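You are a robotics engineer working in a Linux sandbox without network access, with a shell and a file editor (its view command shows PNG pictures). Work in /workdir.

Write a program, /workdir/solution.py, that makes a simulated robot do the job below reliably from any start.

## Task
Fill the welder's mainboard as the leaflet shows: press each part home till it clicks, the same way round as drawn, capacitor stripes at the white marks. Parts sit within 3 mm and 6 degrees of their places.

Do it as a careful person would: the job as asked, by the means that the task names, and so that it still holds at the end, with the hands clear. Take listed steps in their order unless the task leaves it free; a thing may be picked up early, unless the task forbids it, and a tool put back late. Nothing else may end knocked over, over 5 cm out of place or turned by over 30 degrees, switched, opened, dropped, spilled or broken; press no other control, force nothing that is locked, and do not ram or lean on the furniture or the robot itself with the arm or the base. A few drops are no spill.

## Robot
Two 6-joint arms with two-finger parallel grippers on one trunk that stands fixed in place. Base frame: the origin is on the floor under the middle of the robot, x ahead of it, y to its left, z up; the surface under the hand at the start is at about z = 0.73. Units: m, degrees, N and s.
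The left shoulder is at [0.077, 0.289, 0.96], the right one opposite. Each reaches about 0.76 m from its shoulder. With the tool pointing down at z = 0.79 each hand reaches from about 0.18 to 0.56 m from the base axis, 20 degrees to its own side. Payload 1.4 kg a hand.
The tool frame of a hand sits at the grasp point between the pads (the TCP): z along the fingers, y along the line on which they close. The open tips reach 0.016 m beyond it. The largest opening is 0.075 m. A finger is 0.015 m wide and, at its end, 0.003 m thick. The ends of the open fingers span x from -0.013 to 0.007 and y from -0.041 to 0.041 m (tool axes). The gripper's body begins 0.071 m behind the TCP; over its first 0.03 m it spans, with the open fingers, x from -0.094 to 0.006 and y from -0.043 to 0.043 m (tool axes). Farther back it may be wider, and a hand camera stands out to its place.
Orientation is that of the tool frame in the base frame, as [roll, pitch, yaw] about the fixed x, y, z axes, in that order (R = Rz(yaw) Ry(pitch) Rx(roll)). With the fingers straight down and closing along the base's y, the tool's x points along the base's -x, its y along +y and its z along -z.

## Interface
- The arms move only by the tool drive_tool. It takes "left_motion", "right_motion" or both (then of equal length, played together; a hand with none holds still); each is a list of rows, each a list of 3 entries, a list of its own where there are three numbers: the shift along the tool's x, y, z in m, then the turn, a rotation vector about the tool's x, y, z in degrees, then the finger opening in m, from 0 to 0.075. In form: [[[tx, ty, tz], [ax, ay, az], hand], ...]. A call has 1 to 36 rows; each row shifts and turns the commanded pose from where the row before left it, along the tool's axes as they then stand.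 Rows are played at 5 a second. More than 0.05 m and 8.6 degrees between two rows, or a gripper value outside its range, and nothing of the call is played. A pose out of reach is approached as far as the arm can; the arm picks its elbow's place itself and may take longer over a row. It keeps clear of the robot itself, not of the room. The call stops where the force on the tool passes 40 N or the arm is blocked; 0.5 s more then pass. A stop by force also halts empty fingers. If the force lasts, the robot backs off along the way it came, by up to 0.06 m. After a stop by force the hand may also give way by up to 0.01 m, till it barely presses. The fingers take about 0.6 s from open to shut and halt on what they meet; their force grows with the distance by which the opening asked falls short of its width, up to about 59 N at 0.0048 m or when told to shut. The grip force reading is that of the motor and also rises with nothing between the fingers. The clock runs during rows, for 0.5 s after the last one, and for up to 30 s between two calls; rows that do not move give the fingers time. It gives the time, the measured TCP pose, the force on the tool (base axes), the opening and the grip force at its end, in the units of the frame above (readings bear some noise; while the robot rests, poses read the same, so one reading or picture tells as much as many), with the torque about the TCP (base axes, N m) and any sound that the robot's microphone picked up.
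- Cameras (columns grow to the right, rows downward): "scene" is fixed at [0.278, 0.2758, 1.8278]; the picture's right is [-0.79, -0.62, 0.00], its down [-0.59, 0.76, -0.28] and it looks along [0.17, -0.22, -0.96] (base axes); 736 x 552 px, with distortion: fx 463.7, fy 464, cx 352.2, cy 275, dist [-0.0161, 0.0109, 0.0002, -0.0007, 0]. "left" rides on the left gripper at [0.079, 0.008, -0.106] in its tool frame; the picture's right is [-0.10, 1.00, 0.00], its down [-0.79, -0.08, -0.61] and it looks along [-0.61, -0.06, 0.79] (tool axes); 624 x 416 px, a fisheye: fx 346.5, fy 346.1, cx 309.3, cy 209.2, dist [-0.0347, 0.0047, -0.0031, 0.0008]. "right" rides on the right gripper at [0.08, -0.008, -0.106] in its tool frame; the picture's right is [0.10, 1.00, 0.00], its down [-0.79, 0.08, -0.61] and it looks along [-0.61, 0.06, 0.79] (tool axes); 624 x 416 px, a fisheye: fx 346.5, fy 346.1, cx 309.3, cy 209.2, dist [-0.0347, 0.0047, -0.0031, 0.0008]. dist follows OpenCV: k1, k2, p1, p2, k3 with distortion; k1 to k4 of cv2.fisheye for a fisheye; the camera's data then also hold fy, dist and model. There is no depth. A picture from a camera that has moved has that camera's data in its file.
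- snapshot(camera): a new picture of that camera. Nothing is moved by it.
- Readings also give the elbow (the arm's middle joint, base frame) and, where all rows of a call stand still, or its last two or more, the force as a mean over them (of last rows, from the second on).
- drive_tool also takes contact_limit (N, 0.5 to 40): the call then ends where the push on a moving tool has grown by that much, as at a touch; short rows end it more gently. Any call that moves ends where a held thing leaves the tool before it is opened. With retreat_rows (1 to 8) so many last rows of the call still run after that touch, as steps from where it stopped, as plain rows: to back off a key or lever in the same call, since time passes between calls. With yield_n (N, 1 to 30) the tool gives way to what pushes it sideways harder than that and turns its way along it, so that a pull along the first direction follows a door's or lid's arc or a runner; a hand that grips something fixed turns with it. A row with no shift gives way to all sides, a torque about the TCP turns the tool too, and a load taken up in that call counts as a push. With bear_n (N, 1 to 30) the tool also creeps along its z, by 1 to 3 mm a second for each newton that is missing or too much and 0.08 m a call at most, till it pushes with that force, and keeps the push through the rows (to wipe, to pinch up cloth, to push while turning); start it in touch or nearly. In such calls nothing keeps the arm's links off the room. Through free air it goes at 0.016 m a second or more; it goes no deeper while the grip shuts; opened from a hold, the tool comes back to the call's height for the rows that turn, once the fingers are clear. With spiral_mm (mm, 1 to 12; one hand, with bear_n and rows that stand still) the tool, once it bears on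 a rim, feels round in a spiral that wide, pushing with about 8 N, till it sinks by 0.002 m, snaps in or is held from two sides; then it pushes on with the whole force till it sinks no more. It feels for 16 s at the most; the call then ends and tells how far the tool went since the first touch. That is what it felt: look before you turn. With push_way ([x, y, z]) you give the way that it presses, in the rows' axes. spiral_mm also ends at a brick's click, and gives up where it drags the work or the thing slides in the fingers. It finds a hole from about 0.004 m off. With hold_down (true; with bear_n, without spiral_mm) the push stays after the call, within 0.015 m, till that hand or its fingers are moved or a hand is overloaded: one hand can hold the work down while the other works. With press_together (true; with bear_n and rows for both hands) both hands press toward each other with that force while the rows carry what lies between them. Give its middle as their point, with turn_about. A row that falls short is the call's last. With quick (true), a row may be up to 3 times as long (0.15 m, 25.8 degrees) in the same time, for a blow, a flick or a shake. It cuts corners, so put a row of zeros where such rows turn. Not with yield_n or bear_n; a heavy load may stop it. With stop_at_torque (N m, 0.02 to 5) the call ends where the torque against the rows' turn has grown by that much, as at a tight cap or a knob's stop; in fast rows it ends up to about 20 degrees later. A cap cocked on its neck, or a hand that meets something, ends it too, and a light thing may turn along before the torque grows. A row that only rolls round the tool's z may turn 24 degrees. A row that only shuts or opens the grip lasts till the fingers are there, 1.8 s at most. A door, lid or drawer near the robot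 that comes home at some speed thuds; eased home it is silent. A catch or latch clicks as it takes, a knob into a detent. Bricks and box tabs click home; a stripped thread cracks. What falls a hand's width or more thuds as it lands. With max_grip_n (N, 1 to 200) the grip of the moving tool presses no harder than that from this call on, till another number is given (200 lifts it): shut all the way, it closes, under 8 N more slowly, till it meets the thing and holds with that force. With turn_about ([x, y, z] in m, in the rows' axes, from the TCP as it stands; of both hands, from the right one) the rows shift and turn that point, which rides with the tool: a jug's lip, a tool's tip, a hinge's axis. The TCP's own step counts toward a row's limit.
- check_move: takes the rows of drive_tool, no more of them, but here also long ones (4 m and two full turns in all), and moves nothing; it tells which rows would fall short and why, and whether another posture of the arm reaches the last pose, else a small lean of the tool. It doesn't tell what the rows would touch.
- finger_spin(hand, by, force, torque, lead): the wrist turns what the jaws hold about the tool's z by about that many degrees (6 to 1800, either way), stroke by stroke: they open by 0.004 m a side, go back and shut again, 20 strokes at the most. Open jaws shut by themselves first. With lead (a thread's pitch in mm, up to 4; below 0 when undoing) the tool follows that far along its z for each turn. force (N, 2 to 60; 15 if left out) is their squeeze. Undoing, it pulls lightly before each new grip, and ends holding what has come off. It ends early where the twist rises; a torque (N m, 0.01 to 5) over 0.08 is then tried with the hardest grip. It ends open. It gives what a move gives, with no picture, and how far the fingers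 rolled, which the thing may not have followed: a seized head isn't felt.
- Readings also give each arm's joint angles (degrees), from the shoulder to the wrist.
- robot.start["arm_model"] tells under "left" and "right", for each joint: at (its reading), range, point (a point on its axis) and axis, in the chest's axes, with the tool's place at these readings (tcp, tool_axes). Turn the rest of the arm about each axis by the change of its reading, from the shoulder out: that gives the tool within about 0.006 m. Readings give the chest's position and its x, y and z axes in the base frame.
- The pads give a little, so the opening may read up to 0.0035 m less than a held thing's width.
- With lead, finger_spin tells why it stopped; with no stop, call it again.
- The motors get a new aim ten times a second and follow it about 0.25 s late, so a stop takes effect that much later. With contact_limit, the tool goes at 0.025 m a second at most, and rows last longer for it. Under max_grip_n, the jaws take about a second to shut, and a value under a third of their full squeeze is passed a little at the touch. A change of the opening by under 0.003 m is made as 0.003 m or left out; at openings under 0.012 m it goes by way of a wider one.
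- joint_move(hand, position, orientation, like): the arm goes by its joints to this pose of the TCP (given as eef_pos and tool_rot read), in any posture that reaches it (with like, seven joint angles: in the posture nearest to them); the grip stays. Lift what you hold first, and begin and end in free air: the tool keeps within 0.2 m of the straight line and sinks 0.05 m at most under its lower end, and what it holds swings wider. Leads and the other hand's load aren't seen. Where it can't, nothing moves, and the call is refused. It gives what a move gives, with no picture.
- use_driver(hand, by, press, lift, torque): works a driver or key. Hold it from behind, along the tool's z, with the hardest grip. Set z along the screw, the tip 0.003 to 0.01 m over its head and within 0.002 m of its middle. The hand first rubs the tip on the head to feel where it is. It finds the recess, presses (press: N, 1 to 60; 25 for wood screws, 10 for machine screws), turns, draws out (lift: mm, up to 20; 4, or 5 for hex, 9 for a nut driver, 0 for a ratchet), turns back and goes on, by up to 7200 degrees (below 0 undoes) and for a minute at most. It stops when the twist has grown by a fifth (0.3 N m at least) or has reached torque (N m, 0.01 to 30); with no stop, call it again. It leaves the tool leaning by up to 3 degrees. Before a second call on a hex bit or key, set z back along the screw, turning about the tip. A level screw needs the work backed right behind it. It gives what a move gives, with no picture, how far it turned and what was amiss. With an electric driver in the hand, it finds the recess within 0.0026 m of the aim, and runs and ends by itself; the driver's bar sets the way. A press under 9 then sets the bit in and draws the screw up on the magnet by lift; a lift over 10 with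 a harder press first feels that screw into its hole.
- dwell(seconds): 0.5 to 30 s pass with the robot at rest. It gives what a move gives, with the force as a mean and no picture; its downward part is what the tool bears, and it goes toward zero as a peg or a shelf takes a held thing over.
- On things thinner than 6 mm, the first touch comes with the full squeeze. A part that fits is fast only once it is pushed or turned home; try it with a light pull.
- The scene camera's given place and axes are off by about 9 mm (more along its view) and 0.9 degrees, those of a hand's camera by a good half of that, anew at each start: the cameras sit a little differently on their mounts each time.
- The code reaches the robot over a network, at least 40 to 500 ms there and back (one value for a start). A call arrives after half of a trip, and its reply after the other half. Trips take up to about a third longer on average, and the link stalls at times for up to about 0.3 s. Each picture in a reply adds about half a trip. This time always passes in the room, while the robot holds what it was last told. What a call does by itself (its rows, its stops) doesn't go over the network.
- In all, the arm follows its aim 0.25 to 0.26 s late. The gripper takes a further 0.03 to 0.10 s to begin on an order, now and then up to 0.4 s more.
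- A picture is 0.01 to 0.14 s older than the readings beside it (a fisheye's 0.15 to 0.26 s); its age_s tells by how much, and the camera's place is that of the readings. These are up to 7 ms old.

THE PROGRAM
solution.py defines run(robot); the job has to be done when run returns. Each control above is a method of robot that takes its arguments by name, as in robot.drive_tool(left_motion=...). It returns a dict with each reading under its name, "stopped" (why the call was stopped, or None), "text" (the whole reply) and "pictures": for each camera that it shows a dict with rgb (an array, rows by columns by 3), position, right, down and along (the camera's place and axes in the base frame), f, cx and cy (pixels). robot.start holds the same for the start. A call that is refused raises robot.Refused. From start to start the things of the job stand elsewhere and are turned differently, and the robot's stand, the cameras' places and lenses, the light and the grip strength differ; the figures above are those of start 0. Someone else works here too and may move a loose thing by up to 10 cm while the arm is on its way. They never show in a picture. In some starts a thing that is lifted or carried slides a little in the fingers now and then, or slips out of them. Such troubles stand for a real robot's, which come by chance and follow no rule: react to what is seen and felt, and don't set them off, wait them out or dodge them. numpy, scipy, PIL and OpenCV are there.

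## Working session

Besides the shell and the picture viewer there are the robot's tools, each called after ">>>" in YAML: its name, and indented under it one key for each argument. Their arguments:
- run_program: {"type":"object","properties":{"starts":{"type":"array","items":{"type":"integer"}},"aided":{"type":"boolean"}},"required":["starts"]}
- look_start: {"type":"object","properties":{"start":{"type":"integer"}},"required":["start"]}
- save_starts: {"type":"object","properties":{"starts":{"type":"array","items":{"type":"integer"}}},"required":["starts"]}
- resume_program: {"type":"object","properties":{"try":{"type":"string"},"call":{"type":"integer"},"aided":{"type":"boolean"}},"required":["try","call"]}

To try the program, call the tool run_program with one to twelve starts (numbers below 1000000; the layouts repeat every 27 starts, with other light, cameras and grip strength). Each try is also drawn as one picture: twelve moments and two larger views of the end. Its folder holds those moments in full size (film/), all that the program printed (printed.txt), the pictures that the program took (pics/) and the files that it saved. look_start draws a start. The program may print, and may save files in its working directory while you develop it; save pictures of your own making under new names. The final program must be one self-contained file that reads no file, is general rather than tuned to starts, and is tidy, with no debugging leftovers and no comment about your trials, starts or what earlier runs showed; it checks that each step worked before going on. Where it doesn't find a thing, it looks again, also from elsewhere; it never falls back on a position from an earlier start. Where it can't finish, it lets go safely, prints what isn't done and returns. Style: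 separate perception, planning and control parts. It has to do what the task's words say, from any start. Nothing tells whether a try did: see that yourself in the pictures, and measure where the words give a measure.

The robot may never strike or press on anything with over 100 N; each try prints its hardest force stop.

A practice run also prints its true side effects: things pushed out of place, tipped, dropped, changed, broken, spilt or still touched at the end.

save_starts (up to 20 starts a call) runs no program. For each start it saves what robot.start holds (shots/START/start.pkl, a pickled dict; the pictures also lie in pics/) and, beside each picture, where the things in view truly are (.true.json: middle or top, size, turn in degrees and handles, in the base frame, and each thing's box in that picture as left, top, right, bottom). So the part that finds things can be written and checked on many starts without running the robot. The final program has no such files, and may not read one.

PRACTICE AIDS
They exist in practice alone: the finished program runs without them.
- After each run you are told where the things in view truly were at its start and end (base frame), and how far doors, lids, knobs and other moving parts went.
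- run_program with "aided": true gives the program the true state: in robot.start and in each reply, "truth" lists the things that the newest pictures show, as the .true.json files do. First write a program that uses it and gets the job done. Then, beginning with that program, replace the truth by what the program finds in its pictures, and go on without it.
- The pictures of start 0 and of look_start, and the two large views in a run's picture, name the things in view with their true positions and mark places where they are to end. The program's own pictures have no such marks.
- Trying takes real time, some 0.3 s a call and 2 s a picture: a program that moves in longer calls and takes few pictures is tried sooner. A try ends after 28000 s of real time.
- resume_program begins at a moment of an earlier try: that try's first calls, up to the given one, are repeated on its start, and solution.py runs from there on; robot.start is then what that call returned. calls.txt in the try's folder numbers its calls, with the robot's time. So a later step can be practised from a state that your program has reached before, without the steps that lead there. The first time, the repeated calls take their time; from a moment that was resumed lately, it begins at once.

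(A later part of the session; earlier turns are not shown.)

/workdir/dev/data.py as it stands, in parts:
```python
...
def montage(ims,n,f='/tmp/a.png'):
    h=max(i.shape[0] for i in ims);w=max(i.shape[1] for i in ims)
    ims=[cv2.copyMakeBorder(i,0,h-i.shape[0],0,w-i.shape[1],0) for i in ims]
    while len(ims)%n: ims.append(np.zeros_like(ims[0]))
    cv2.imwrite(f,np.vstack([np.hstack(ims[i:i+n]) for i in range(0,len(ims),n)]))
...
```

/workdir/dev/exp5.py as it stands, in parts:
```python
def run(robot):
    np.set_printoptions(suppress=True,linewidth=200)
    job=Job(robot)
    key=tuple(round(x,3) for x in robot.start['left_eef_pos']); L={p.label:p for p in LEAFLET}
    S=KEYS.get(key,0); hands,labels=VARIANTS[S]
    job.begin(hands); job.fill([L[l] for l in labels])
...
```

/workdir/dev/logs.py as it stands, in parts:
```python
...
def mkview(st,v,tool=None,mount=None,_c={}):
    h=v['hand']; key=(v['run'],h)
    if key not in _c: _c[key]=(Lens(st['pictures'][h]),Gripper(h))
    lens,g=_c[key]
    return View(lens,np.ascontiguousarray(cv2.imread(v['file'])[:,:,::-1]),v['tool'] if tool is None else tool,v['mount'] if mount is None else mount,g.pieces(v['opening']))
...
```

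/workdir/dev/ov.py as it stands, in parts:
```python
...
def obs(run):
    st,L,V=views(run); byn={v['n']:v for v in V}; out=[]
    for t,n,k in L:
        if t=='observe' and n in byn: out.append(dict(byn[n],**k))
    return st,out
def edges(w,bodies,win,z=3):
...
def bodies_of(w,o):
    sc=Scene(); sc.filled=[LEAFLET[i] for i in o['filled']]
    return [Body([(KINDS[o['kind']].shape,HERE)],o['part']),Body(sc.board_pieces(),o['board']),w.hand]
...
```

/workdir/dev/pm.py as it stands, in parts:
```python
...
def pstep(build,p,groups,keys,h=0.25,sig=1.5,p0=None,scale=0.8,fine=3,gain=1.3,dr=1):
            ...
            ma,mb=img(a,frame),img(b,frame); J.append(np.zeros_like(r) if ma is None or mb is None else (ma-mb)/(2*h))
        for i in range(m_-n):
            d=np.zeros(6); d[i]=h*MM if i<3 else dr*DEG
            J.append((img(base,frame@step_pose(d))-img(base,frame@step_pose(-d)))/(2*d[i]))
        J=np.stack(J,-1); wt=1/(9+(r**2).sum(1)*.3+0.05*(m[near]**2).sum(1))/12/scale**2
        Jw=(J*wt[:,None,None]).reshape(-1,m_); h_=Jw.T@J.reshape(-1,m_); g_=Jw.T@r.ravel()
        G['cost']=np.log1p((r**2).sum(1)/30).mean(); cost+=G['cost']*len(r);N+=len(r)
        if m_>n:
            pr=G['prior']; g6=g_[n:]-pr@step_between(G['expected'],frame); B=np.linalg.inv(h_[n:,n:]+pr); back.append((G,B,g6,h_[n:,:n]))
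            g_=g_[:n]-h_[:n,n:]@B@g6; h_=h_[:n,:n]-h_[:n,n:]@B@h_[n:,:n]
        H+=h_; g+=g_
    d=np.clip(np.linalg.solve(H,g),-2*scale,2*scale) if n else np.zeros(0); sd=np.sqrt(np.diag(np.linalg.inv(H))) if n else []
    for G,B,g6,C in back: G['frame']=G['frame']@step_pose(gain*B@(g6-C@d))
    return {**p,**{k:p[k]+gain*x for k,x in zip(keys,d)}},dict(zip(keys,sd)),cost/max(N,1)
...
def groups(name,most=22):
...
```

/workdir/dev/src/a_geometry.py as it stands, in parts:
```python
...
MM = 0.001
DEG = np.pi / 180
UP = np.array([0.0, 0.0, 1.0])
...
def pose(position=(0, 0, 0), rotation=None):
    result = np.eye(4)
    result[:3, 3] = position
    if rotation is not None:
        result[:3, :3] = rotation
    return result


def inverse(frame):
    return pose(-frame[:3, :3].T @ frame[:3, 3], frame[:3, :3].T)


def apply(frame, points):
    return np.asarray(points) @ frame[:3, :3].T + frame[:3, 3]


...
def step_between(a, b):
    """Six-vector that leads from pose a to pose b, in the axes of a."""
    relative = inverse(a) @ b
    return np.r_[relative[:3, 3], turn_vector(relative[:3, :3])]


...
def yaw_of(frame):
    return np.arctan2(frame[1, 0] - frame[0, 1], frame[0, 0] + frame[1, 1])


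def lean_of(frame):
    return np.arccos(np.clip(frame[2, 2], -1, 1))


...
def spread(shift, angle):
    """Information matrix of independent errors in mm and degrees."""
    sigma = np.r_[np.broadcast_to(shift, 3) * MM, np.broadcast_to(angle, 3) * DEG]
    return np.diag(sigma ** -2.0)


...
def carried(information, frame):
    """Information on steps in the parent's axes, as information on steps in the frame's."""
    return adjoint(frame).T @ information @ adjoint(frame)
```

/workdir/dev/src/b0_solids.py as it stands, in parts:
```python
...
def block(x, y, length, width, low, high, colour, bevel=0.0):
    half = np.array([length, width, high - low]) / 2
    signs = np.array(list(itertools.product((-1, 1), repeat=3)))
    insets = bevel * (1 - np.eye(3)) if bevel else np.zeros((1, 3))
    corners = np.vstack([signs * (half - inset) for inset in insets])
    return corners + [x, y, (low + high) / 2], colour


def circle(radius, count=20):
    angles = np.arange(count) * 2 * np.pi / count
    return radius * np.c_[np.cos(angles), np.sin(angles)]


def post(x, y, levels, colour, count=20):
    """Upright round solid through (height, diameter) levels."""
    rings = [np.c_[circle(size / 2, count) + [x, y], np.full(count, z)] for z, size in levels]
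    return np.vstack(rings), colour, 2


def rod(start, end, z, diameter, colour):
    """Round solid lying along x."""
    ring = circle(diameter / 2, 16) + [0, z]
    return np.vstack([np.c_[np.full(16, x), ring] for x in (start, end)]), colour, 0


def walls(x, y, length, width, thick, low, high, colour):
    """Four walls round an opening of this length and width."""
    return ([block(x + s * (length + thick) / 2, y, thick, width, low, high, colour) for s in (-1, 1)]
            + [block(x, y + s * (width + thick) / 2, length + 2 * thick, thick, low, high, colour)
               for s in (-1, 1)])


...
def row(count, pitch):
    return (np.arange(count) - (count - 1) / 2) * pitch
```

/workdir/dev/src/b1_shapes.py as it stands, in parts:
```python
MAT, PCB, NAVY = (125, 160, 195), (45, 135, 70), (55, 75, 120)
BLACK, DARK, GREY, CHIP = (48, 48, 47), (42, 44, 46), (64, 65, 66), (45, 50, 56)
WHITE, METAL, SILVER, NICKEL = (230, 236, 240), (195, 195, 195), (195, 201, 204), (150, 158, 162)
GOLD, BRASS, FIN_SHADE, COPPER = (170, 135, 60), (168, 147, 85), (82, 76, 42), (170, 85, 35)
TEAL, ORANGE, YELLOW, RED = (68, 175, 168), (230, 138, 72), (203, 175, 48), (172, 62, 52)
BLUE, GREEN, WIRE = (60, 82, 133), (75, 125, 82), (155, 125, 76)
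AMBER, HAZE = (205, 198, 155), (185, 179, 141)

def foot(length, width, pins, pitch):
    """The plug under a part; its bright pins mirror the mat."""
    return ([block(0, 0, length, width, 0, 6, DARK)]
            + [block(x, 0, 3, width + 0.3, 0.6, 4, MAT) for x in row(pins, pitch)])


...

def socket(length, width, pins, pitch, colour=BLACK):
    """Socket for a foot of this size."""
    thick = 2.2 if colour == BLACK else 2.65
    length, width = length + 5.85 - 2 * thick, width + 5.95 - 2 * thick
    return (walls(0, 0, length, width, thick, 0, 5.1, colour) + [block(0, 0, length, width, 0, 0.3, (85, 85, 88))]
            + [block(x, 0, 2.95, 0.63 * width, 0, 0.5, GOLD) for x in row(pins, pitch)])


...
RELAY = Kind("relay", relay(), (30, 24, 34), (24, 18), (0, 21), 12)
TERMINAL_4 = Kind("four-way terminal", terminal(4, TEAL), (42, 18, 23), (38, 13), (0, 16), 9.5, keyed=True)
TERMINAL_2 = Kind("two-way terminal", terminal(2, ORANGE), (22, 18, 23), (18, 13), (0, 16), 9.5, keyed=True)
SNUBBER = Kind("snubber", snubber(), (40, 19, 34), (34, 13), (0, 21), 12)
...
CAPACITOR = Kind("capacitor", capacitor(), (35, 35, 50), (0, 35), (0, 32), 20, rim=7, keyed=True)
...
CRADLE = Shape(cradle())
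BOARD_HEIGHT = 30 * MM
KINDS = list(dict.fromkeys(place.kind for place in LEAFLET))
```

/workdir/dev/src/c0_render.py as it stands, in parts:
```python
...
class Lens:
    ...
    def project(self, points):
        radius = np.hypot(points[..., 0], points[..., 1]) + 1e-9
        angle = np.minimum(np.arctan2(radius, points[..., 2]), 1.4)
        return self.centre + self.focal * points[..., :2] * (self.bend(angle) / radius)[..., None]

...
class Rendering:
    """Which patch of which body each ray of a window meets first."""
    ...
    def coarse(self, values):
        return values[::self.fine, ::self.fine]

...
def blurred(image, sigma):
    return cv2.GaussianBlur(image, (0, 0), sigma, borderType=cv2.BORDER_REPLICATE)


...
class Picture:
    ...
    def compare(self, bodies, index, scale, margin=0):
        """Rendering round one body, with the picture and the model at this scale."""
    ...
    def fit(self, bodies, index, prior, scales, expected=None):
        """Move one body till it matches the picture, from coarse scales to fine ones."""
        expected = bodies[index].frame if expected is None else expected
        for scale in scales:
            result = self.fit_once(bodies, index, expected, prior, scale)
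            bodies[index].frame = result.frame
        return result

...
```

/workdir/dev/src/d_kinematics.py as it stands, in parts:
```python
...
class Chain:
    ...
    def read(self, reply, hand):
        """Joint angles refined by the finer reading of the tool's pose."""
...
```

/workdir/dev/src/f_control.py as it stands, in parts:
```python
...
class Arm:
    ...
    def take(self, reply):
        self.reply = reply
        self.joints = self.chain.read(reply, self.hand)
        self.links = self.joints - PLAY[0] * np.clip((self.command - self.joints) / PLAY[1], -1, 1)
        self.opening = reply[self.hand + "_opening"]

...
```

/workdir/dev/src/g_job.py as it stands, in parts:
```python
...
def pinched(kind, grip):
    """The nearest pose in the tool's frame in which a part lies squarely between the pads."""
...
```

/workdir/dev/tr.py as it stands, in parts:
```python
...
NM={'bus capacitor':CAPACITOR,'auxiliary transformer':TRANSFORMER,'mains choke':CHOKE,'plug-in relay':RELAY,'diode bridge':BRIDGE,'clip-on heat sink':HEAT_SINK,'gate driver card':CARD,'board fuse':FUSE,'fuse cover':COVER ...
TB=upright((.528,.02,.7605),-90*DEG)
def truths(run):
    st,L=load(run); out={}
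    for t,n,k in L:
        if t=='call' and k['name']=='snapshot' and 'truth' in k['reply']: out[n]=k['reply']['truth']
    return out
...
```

```bash
cd /workdir/dev; cat tr.py logs.py ov.py data.py lib.py pv.py; ls ../runs/011_start0 ../runs/011_start0/film | head -50
```

```text
from ov import *
NM={'bus capacitor':CAPACITOR,'auxiliary transformer':TRANSFORMER,'mains choke':CHOKE,'plug-in relay':RELAY,'diode bridge':BRIDGE,'clip-on heat sink':HEAT_SINK,'gate driver card':CARD,'board fuse':FUSE,'fuse cover':COVER,'snubber capacitor':SNUBBER}
TB=upright((.528,.02,.7605),-90*DEG)
def truths(run):
    st,L=load(run); out={}
    for t,n,k in L:
        if t=='call' and k['name']=='snapshot' and 'truth' in k['reply']: out[n]=k['reply']['truth']
    return out
if __name__=='__main__':
  for s in (0,1,3,4):
    run=f'011_start{s}'; st,O=obs(run); T=truths(run)
    if s==0: print(T[O[3]['n']][:2] if isinstance(T[O[3]['n']],list) else T[O[3]['n']])
    print({o['name'] for t in T.values() for o in t})
    R={}
    for o in O:
        kind=KINDS[o['kind']]; est=TB@inverse(o['board'])@o['part']; c=apply(est,kind.middle); cam=(TB@inverse(o['board']))[:3,3]
        C=[t for t in T[o['n']] if NM.get(t['name']) is kind]
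        if not C: continue
        t=min(C,key=lambda t:np.linalg.norm(t['centre']-c)); d=(c-t['centre'])*1e3
        if np.linalg.norm(d)>20: continue
        ray=(c-cam)/np.linalg.norm(c-cam); side=np.cross(UP,ray); side/=np.linalg.norm(side)
        R.setdefault(kind.name,[]).append([d@ray,d@side,d@np.cross(ray,side),yaw_of(est)/DEG-t['yaw'],lean_of(est)/DEG-t['tilt']])
    for k,v in R.items(): print(s,k.ljust(14),len(v),np.median(v,0),np.std(v,0))
from lib import *
import os
def views(run):
    st,L=load(run); out=[]
    P=[p for p in sorted(glob.glob(f'/workdir/runs/{run}/pics/*.png'),key=lambda p:int(os.path.basename(p).split('_')[0])) if not os.path.basename(p).startswith('000')]
    calls={n:k for t,n,k in L if t=='call'}; shots=[n for n in calls if calls[n]['name']=='snapshot']
    P=P[len(P)-len(shots):]; files=dict(zip(shots,P))
    for t,n,k in L:
        if t=='view' and n in files: out.append(dict(k,n=n,run=run,file=files[n]))
    return st,L,out
def mkview(st,v,tool=None,mount=None,_c={}):
    h=v['hand']; key=(v['run'],h)
    if key not in _c: _c[key]=(Lens(st['pictures'][h]),Gripper(h))
    lens,g=_c[key]
    return View(lens,np.ascontiguousarray(cv2.imread(v['file'])[:,:,::-1]),v['tool'] if tool is None else tool,v['mount'] if mount is None else mount,g.pieces(v['opening']))
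def up(a): return np.clip(a,0,255).astype(np.uint8)[::-1,::-1,::-1]
from logs import *
def obs(run):
    st,L,V=views(run); byn={v['n']:v for v in V}; out=[]
    for t,n,k in L:
        if t=='observe' and n in byn: out.append(dict(byn[n],**k))
    return st,out
def edges(w,bodies,win,z=3):
    x0,y0,x1,y1=win
    im=cv2.resize(np.clip(w.image[y0:y1,x0:x1],0,255).astype(np.uint8),None,fx=z,fy=z,interpolation=cv2.INTER_CUBIC)
    w.lens.rays.setdefault(z,None)
    if w.lens.rays[z] is None: w.lens.rays[z]=w.lens.grid(z)
    r=Rendering(w.lens,bodies,np.array(win),w.up,z); P=r.patch
    e=np.zeros(P.shape,bool); e[1:]|=P[1:]!=P[:-1]; e[:,1:]|=P[:,1:]!=P[:,:-1]
    o=im.copy(); own=r.owners[P]; o[e]=(0,255,255); o[e&(own==0)]=(255,0,255)
    g=lambda a:(255*(a/255.)**.7).astype(np.uint8)
    return up(g(im)),up(g(o))
def bodies_of(w,o):
    sc=Scene(); sc.filled=[LEAFLET[i] for i in o['filled']]
    return [Body([(KINDS[o['kind']].shape,HERE)],o['part']),Body(sc.board_pieces(),o['board']),w.hand]
def show(st,o,half=(80,70),z=3):
    w=mkview(st,o); b=bodies_of(w,o); c=w.lens.project(apply(o['part'],[0,0,.012])).astype(int)
    c=np.clip(c,half,w.lens.size-half); return edges(w,b,np.r_[c-half,c+half],z)
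if __name__=='__main__':
    ims=[]
    for a in sys.argv[1:]:
        s,n=a.split(':'); st,O=obs(s if '_' in s else f'010_start{s}'); o=min(O,key=lambda o:abs(o['n']-int(n))); print(o['n'],KINDS[o['kind']].name); ims+=show(st,o)
    montage(ims,4)
import pickle,numpy as np,cv2
def load(run):
    return pickle.load(open(f'/workdir/runs/{run}/log.pkl','rb'))
def bgr(p): return np.ascontiguousarray(p['rgb'][:,:,::-1])
def montage(ims,n,f='/tmp/a.png'):
    h=max(i.shape[0] for i in ims);w=max(i.shape[1] for i in ims)
    ims=[cv2.copyMakeBorder(i,0,h-i.shape[0],0,w-i.shape[1],0) for i in ims]
    while len(ims)%n: ims.append(np.zeros_like(ims[0]))
    cv2.imwrite(f,np.vstack([np.hstack(ims[i:i+n]) for i in range(0,len(ims),n)]))
def plot(series,W=300,H=260,title='',dots=True,xl=None,yl=None):
    im=np.full((H,W,3),255,np.uint8); X=np.concatenate([s[0] for s in series]); Y=np.concatenate([s[1] for s in series])
    x0,x1=xl or (X.min(),X.max()); y0,y1=yl or (Y.min(),Y.max()); cols=[(200,0,0),(0,0,220),(0,150,0),(200,0,200),(0,150,200),(150,150,0),(0,0,0),(120,120,120)]
    f=lambda x,y:(int(8+(x-x0)/(x1-x0+1e-12)*(W-16)),int(H-8-(y-y0)/(y1-y0+1e-12)*(H-26)))
    cv2.line(im,f(x0,0),f(x1,0),(200,200,200)); cv2.line(im,f(0,y0),f(0,y1),(200,200,200))
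    for k,(x,y) in enumerate(series):
        P=np.array([f(*p) for p in zip(x,y)]); cv2.polylines(im,[P],False,cols[k%8],1,cv2.LINE_AA)
        if dots:
            for p in P: cv2.circle(im,tuple(int(a) for a in p),1,cols[k%8],-1)
    cv2.putText(im,f'{title} x{x0:.1f}..{x1:.1f} y{y0:.2f}..{y1:.2f}',(2,11),0,.38,(0,0,0)); cv2.rectangle(im,(0,0),(W-1,H-1),(0,0,0)); return im
import glob,pickle,sys
for _f in sorted(glob.glob('/workdir/dev/src/*.py')): exec(compile(open(_f).read(),_f,'exec'))
from data import *
np.set_printoptions(precision=2,suppress=True,linewidth=220)
# collect views of each kind: (rgb, lens key, hand pieces, frame in camera, up, others)
from tr import *
from t6 import downs
out={k.name:[] for k in KINDS}
for run in ['010_start0','010_start1','010_start3','010_start4','011_start0','011_start1','011_start3','011_start4']:
    st,L,V=views(run); _,D=downs(run); _,O=obs(run); T=truths(run); inhand={o['n'] for o in O}
    for d in D:
        kind=KINDS[d['kind']]; item=Item(kind,upright(d['frame'][:3,3],yaw_of(d['frame'])))
        for v in V:
            if v['n']>d['n'] or v['n'] in inhand or v['hand']!=d['hand']: continue
            w=mkview(st,v); dist=np.linalg.norm(item.centre()-w.camera[:3,3])
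            if dist>.27 or w.exposure(w.part(item),[w.hand])<.93: continue
            f=w.fit_item(item,[w.hand],spread((8,8,4),(1,1,8)),14 if v['n']<d['n'] else 0,(3,2,1.3,1))
            if f.likeness>(.45 if kind is FUSE else .6 if kind is CHOKE else .74): out[kind.name].append(dict(v=v,frame=inverse(w.camera)@f.frame,like=f.likeness,dist=dist,board=None,upright=inverse(w.camera)[:3,:3]))
    seen={}
    for o in O:
        kind=KINDS[o['kind']]; key=(o['kind'],len(o['filled'])); seen[key]=seen.get(key,0)+1
        if seen[key] not in (1,2,3): continue
        w=mkview(st,o); part=o['part'] if 'grip' not in o or seen[key]>1 else w.mount@pinched(kind,o['grip'])
        if o['opening']<.015: continue
        tru=None
        if o['n'] in T:
            cam=TB@inverse(o['board']); c=apply(cam@part,kind.middle); C=[t for t in T[o['n']] if NM.get(t['name']) is kind]
            if C:
                t=min(C,key=lambda t:np.linalg.norm(t['centre']-c))
                if np.linalg.norm(t['centre']-c)<.02: tru=dict(t,incam=apply(inverse(cam),t['centre']))
        out[kind.name].append(dict(v={k:o[k] for k in o},frame=part,like=0,dist=.14,board=o['board'],filled=o['filled'],truth=tru))
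    print(run,{k:len(v) for k,v in out.items()},flush=True)
    for t in T.values():
        for o in t:
            if o['tilt']==0: out.setdefault('sizes',{})[o['name']]=o['size']
print(out['sizes'])
pickle.dump(out,open('pv.pkl','wb'))
../runs/011_start0:
calls.txt
film
film.png
log.pkl
pics
printed.txt
solution.py

../runs/011_start0/film:
00_0s.png
01_25s.png
02_53s.png
03_80s.png
04_103s.png
05_135s.png
06_174s.png
07_219s.png
08_276s.png
09_345s.png
10_430s.png
11_515s.png
```

```bash
cd /workdir/dev; python3 - <<'E'
import re
s=open('src/b1_shapes.py').read()
a=s.index('def foot('); b=s.index('def socket(')
new='''def foot(length, width, pins, pitch, high=5.0):
    """The plug under a part; its bright pins mirror the mat."""
    return ([block(0, 0, length, width, 0, high, DARK)]
            + [block(x, 0, 3, width + 0.3, 0.4, 0.7 * high, MAT) for x in row(pins, pitch)])


def fuse():
    return [rod(-10.2, 10.2, 5, 9.5, WHITE)] + [rod(s * 10.2, s * 19, 5, 9.7, NICKEL)[:2] for s in (-1, 1)]


def cover():
    return walls(0, 0, 50.4, 48.6, 2.8, 0, 22, AMBER) + [block(0, 0, 50.4, 48.6, 20, 22, HAZE)]


def bridge():
    return foot(28, 21.5, 3, 9.1) + [
        block(0, 0, 34, 27.9, 5, 19.2, DARK, 2.2), block(0, 0, 28.4, 22.5, 18, 19.4, SILVER),
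        post(0, 0, [(18.4, 8.4), (20.3, 6.4)], NICKEL, 10)]


def relay():
    return foot(24, 17.8, 3, 7.6) + [block(0, 0, 30, 24.3, 4.9, 32.8, WHITE, 1)]


def terminal(poles, colour):
    length = 10 * poles + 3
    solids = foot(length - 5, 13, poles, 11.5 if poles == 2 else 8.1, 3.9)
    solids.append(block(0, 0, length, 18.8, 3.9, 23.2, colour, 1.5))
    for x in row(poles, 10):
        solids += [post(x, 3, [(22, 7), (23.4, 5.5)], SILVER, 10), block(x, -9.4, 6.7, 0.4, 8.2, 15.8, CHIP)]
    return solids


def snubber():
    return foot(34, 13, 4, 7.25, 4.7) + [block(0, 0, 40, 18.2, 4.7, 33.6, YELLOW, 1.7)]


def heat_sink():
    solids = walls(0, 0, 17, 5.8, 2.9, 0, 36, BRASS)
    for side in (-1, 1):
        solids += [block(x, side * 8.02, 1.55, 4.45, 0, 36, BRASS) for x in row(4, 7)]
        solids += [block(side * 13.75, y, 4.7, 1.55, 0, 36, BRASS) for y in row(3, 5)]
    return solids


def gate_card():
    return foot(48, 11, 6, 6.15, 5.5) + [
        block(0, 0, 51.3, 12.7, 5.5, 9.8, DARK), block(0, 3, 54, 1.6, 9.8, 43.3, RED),
        block(-12.5, -0.4, 18, 6.8, 11.9, 28.7, YELLOW, 1),
        block(13, 1.05, 18, 3.9, 12.5, 21.1, CHIP), block(13, 1.05, 18, 3.9, 24.2, 32.8, CHIP)]


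def choke():
    def section(angle, thick, wide, offset=0.0):
        across = circle(1, 16)[1::2]
        radius = 11.7 + thick * across[:, 0]
        return np.c_[radius * np.sin(angle) + offset * np.cos(angle), wide * across[:, 1],
                     27.05 - radius * np.cos(angle) + offset * np.sin(angle)]

    core = [(np.vstack([section((k + end) * np.pi / 6, 6.55, 6.4) for end in (0, 1)]), GREEN, 1) for k in range(12)]
    turns = [(np.vstack([section(angle, 6.6, 7.05, side) for side in (-1, 1)]), COPPER, 1)
             for angle in np.linspace(0.53, 2 * np.pi - 0.53, 25)]
    return foot(30, 16, 3, 9.8, 5.4) + [block(0, 0, 36.4, 21.6, 5.4, 7.4, DARK)] + core + turns


def transformer():
    return foot(38, 30, 4, 8.1, 4.7) + [
        block(0, 0, 44, 34.5, 4.7, 7.9, DARK), block(0, 0, 43.6, 15.2, 7.9, 41.9, GREY),
        block(0, 0, 27.4, 34.8, 11.8, 38.1, YELLOW, 3.9)]


def capacitor():
    profile = ((17.75, 0.8), (17.75, 49.7), (17.2, 50.15), (14, 50.15), (14, 0.8))
    stripe = [(r * np.sin(a), -r * np.cos(a), z) for a in row(4, 0.265) for r, z in profile]
    return [post(0, 0, [(0, 34.5), (0.3, 35), (49.7, 35), (50, 34.4)], BLUE, 28),
            post(0, 0, [(49, 28), (50.1, 28)], SILVER, 24), (stripe, WHITE, 2)]


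'''
s=s[:a]+new+s[b:]
s=s.replace('(42, 18, 23), (38, 13)','(43, 19, 23), (38, 13)').replace('(22, 18, 23), (18, 13)','(23, 19, 23), (18, 13)')
s=s.replace('BLUE, GREEN, WIRE = (60, 82, 133), (75, 125, 82), (155, 125, 76)','BLUE, GREEN = (60, 82, 133), (75, 125, 82)')
s=s.replace('BOARD_HEIGHT = 30 * MM','BOARD_HEIGHT = 30.5 * MM')
open('src/b1_shapes.py','w').write(s)
E
cat > t7.py <<'E'
from pm import *
ims=[]
for name in sys.argv[1:]:
    kind=[k for k in KINDS if k.name==name][0]; G=groups(name)
    tab=[g for g in G if g['a']['board'] is None][:1]; hand=[g for g in G if g['a']['board'] is not None][:1]
    for g in tab+hand:
        b=g['mk'](kind.shape,g['frame']); f=g['pic'].fit(b,0,g['prior'],(3,2,1.5,1,1),g['expected']); w=g['pic']
        half=np.array((65,65)); c=w.lens.project(apply(f.frame,kind.middle)).astype(int); c=np.clip(c,half,w.lens.size-half)
        ims+=edges(w,b,np.r_[c-half,c+half],3); print(name,round(f.likeness,2))
montage(ims,4)
E
export OMP_NUM_THREADS=1; python3 t7.py fuse "fuse cover" "four-way terminal" choke
```

```text
fuse 0.65
fuse 0.63
fuse cover 0.81
fuse cover 0.87
four-way terminal 0.84
four-way terminal 0.87
choke 0.76
choke 0.66
```

View /tmp/a.png

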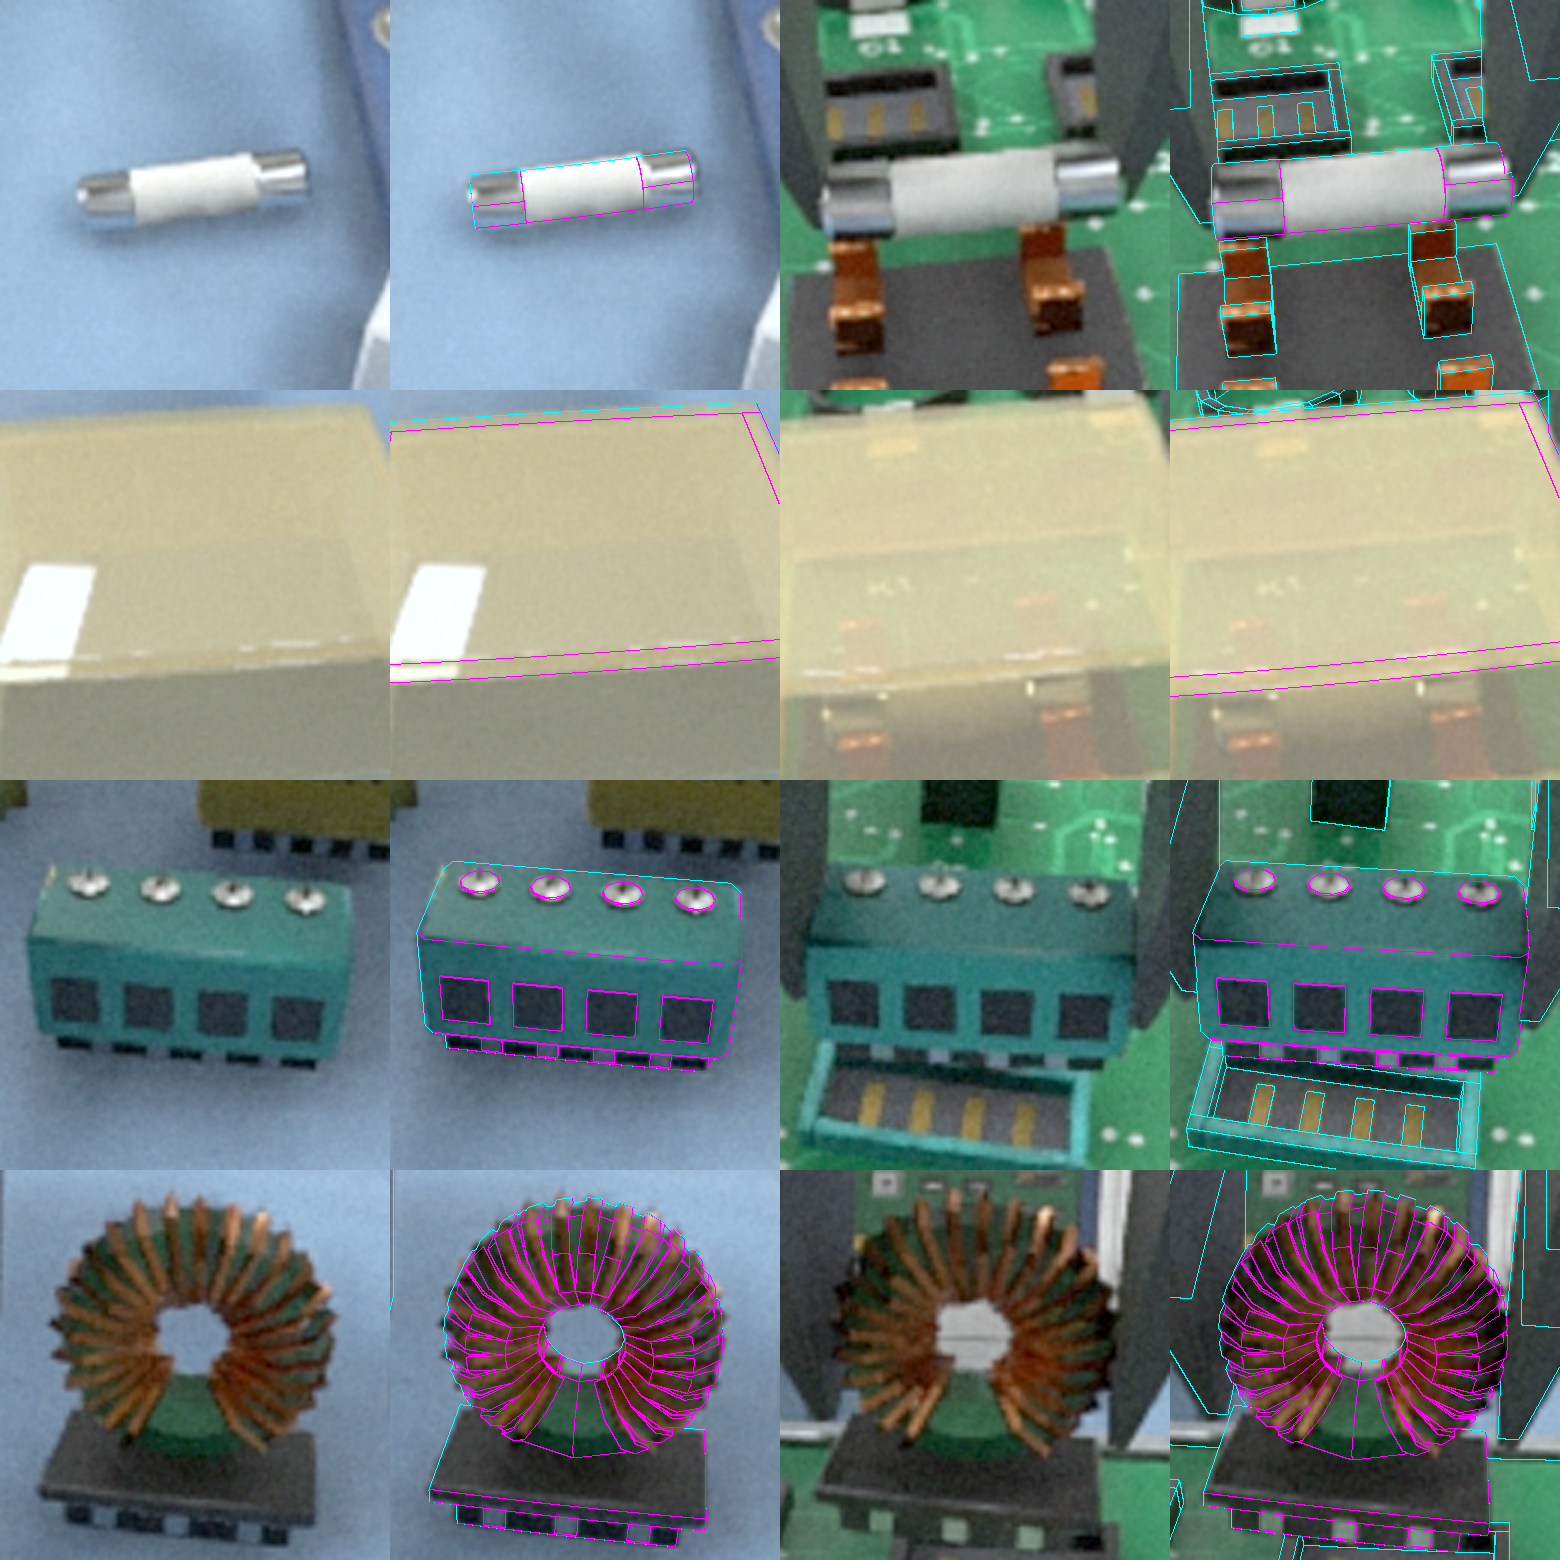

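```bash
cd /workdir/dev; cat > tr2.py <<'E'
from tr import *
from multiprocessing import Pool
def one(run):
    st,O=obs(run); T=truths(run); R={}; seen={}
    for o in O:
        kind=KINDS[o['kind']]; key=(o['kind'],len(o['filled'])); seen[key]=seen.get(key,0)+1
        if seen[key]==1: g0=o['grip']
        if seen[key]>3 or o['opening']<.015: continue
        w=mkview(st,o); b=bodies_of(w,o); ex=pinched(kind,g0)
        prior=carried(spread((3,0.7,3),(1,PITCH,1 if kind is not CAPACITOR else 5)),inverse(pose(apply(ex,kind.pinch)))@ex)
        b[0].frame=w.mount@ex; f=w.fit(b,0,prior,(5,4,2.5,1.5,1,1))
        est=TB@inverse(o['board'])@f.frame; c=apply(est,kind.middle); cam=(TB@inverse(o['board']))[:3,3]
        C=[t for t in T[o['n']] if NM.get(t['name']) is kind]
        dg=step_between(ex@pose(kind.middle),inverse(w.mount)@f.frame@pose(kind.middle))
        ray=(c-cam)/np.linalg.norm(c-cam); side=np.cross(UP,ray); side/=np.linalg.norm(side)
        extra=[(est[:3,:3]@dg[:3])@ray*1e3,dg[3]/DEG,f.likeness]
        t=min(C,key=lambda t:np.linalg.norm(t['centre']-c)) if C else None
        if t is None or np.linalg.norm(c-t['centre'])>.02: R.setdefault(kind.name,[]).append([0]*5+extra); continue
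        d=(c-t['centre'])*1e3
        R.setdefault(kind.name,[]).append([d@ray,d@side,d@np.cross(ray,side),yaw_of(est)/DEG-t['yaw'],lean_of(est)/DEG-t['tilt']]+extra)
    return '\n'.join(f"{run[-1]} {k.ljust(18)} {len(v)} {np.median(v,0)} {np.std(v,0)[:5]}" for k,v in R.items())
PITCH=float(sys.argv[1])
with Pool(2) as p: print('\n'.join(p.map(one,[f'011_start{s}' for s in (0,1,3,4)])))
E
export OMP_NUM_THREADS=1; time python3 tr2.py 1.5
```

```text
0 fuse               3 [ 1.57  0.18  0.74 -0.54 -0.62 -5.42  1.49  0.61] [0.47 0.37 0.41 0.12 1.37]
0 fuse cover         3 [-1.24  0.56  0.55 -0.17  0.75 -2.4   2.38  0.85] [0.35 0.04 0.07 0.11 0.44]
0 diode bridge       3 [ 2.45  0.2   0.4  -0.33  0.25 -2.49 -0.84  0.83] [0.53 0.48 0.34 0.26 0.25]
0 relay              6 [-1.02  0.34  0.79 -0.7   2.14 -2.15 -3.11  0.9 ] [0.71 0.24 0.12 0.43 0.67]
0 capacitor          12 [ 0.91  0.5  -0.01  0.59  0.06 -1.19 -0.63  0.91] [0.68 0.5  0.83 0.72 0.47]
1 fuse cover         3 [-2.05  0.26  0.22 -0.5   0.92 -2.13  2.2   0.82] [0.33 0.24 0.22 0.24 0.75]
1 diode bridge       3 [ 1.85  0.28  0.74  0.01 -0.13 -1.16 -0.5   0.88] [0.27 0.12 0.29 0.08 0.16]
1 relay              6 [-1.27  0.54  0.21 -0.39  3.43 -2.29 -4.54  0.88] [1.5  0.46 1.1  0.23 0.69]
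1 capacitor          6 [ 0.71  0.42  0.28  1.6  -0.44 -0.18 -0.23  0.78] [3.73 1.08 2.57 2.08 5.69]
3 four-way terminal  3 [ 0.    0.    0.    0.    0.    3.18 -3.96  0.83] [0. 0. 0. 0. 0.]
3 two-way terminal   3 [ 0.    0.    0.    0.    0.    7.06 -3.32  0.86] [0. 0. 0. 0. 0.]
3 snubber            6 [ 0.    0.    0.    0.    0.   -0.47 -5.83  0.8 ] [0. 0. 0. 0. 0.]
3 heat sink          6 [ 0.14 -0.15 -0.17 -1.23  0.27  0.64 -0.24  0.86] [3.84 0.41 0.7  0.91 1.59]
3 gate card          6 [ 0.29  0.15  1.92  0.28  0.46 -0.03 -1.78  0.81] [0.58 0.43 0.71 0.48 0.49]
3 choke              3 [ 1.68 -0.22  1.2   1.94 -1.86 -2.42  4.13  0.64] [1.5  0.41 0.2  0.55 0.81]
4 four-way terminal  3 [ 0.    0.    0.    0.    0.    3.57 -3.89  0.87] [0. 0. 0. 0. 0.]
4 snubber            6 [ 0.    0.    0.    0.    0.    0.83 -1.5   0.81] [0. 0. 0. 0. 0.]
4 heat sink          6 [ 0.09 -0.08 -1.24 -0.59  0.36 -0.55  0.08  0.9 ] [0.63 0.19 0.73 0.98 0.37]
4 gate card          3 [ 1.12 -0.33  1.3   0.12  1.18 -0.73 -1.59  0.92] [0.38 0.4  0.25 0.79 0.44]
4 choke              3 [ 8.17  0.21  0.98  1.43  0.33  0.91 -0.87  0.57] [6.07 0.17 2.13 0.34 2.44]
4 transformer        3 [ 0.74  1.11  0.72  2.43 -0.34  0.23 -0.1   0.85] [0.2  0.55 0.33 0.5  0.24]
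real	0m10.308s
user	0m16.315s
sys	0m0.479s
```

```bash
cd /workdir/dev; cat > t8.py <<'E'
from tr import *
import lib
from multiprocessing import Pool
def mkpaint(g,blur):
    def paint(self, colours):
        image = np.take(colours, self.patch, axis=0)
        if self.backdrop is not None:
            image += self.backdrop * (self.patch == 0)[..., None]
        image=np.maximum(image,0)**g
        if self.fine > 1:
            image = cv2.resize(image, None, fx=1 / self.fine, fy=1 / self.fine, interpolation=cv2.INTER_AREA)
        return np.maximum(blurred(image, blur),0)**(1/g)
    return paint
def one(run):
    st,O=obs(run); out=[]
    for g,blur in((1,.85),(1.5,.85),(2.2,.85),(2.2,.7),(1,.7),(1,1)):
        Rendering.paint=mkpaint(g,blur); L=[];C=[]
        for o in O[:12:3]:
            w=mkview(st,o); b=bodies_of(w,o)
            f=w.fit(b,1,spread(3,1),(1,1)); L.append(f.likeness)
            v,s,m=w.compare(b,1,.7); C.append(np.log1p(((s-m)**2).sum(-1)/30)[v.owners[v.coarse(v.patch)]>=0].mean())
        out.append((g,blur,np.mean(L).round(3),np.mean(C).round(3)))
    return run+' '+' | '.join(' '.join(map(str,o)) for o in out)
with Pool(2) as p: print('\n'.join(p.map(one,[f'011_start{s}' for s in (0,1,3,4)])))
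E
export OMP_NUM_THREADS=1; time python3 t8.py; python3 t7.py relay "diode bridge" snubber "two-way terminal"
```

```text
011_start0 1 0.85 0.817 1.282 | 1.5 0.85 0.804 1.288 | 2.2 0.85 0.794 1.31 | 2.2 0.7 0.803 1.314 | 1 0.7 0.812 1.298 | 1 1 0.818 1.272
011_start1 1 0.85 0.769 1.568 | 1.5 0.85 0.763 1.568 | 2.2 0.85 0.747 1.578 | 2.2 0.7 0.754 1.588 | 1 0.7 0.764 1.585 | 1 1 0.771 1.554
011_start3 1 0.85 0.804 1.476 | 1.5 0.85 0.799 1.486 | 2.2 0.85 0.786 1.513 | 2.2 0.7 0.79 1.514 | 1 0.7 0.803 1.491 | 1 1 0.804 1.469
011_start4 1 0.85 0.819 1.409 | 1.5 0.85 0.811 1.414 | 2.2 0.85 0.795 1.438 | 2.2 0.7 0.803 1.443 | 1 0.7 0.814 1.427 | 1 1 0.822 1.396
relay 0.91
relay 0.89
diode bridge 0.92
diode bridge 0.82
snubber 0.85
snubber 0.83
two-way terminal 0.91
two-way terminal 0.91
real	0m11.761s
user	0m17.763s
sys	0m0.494s
```

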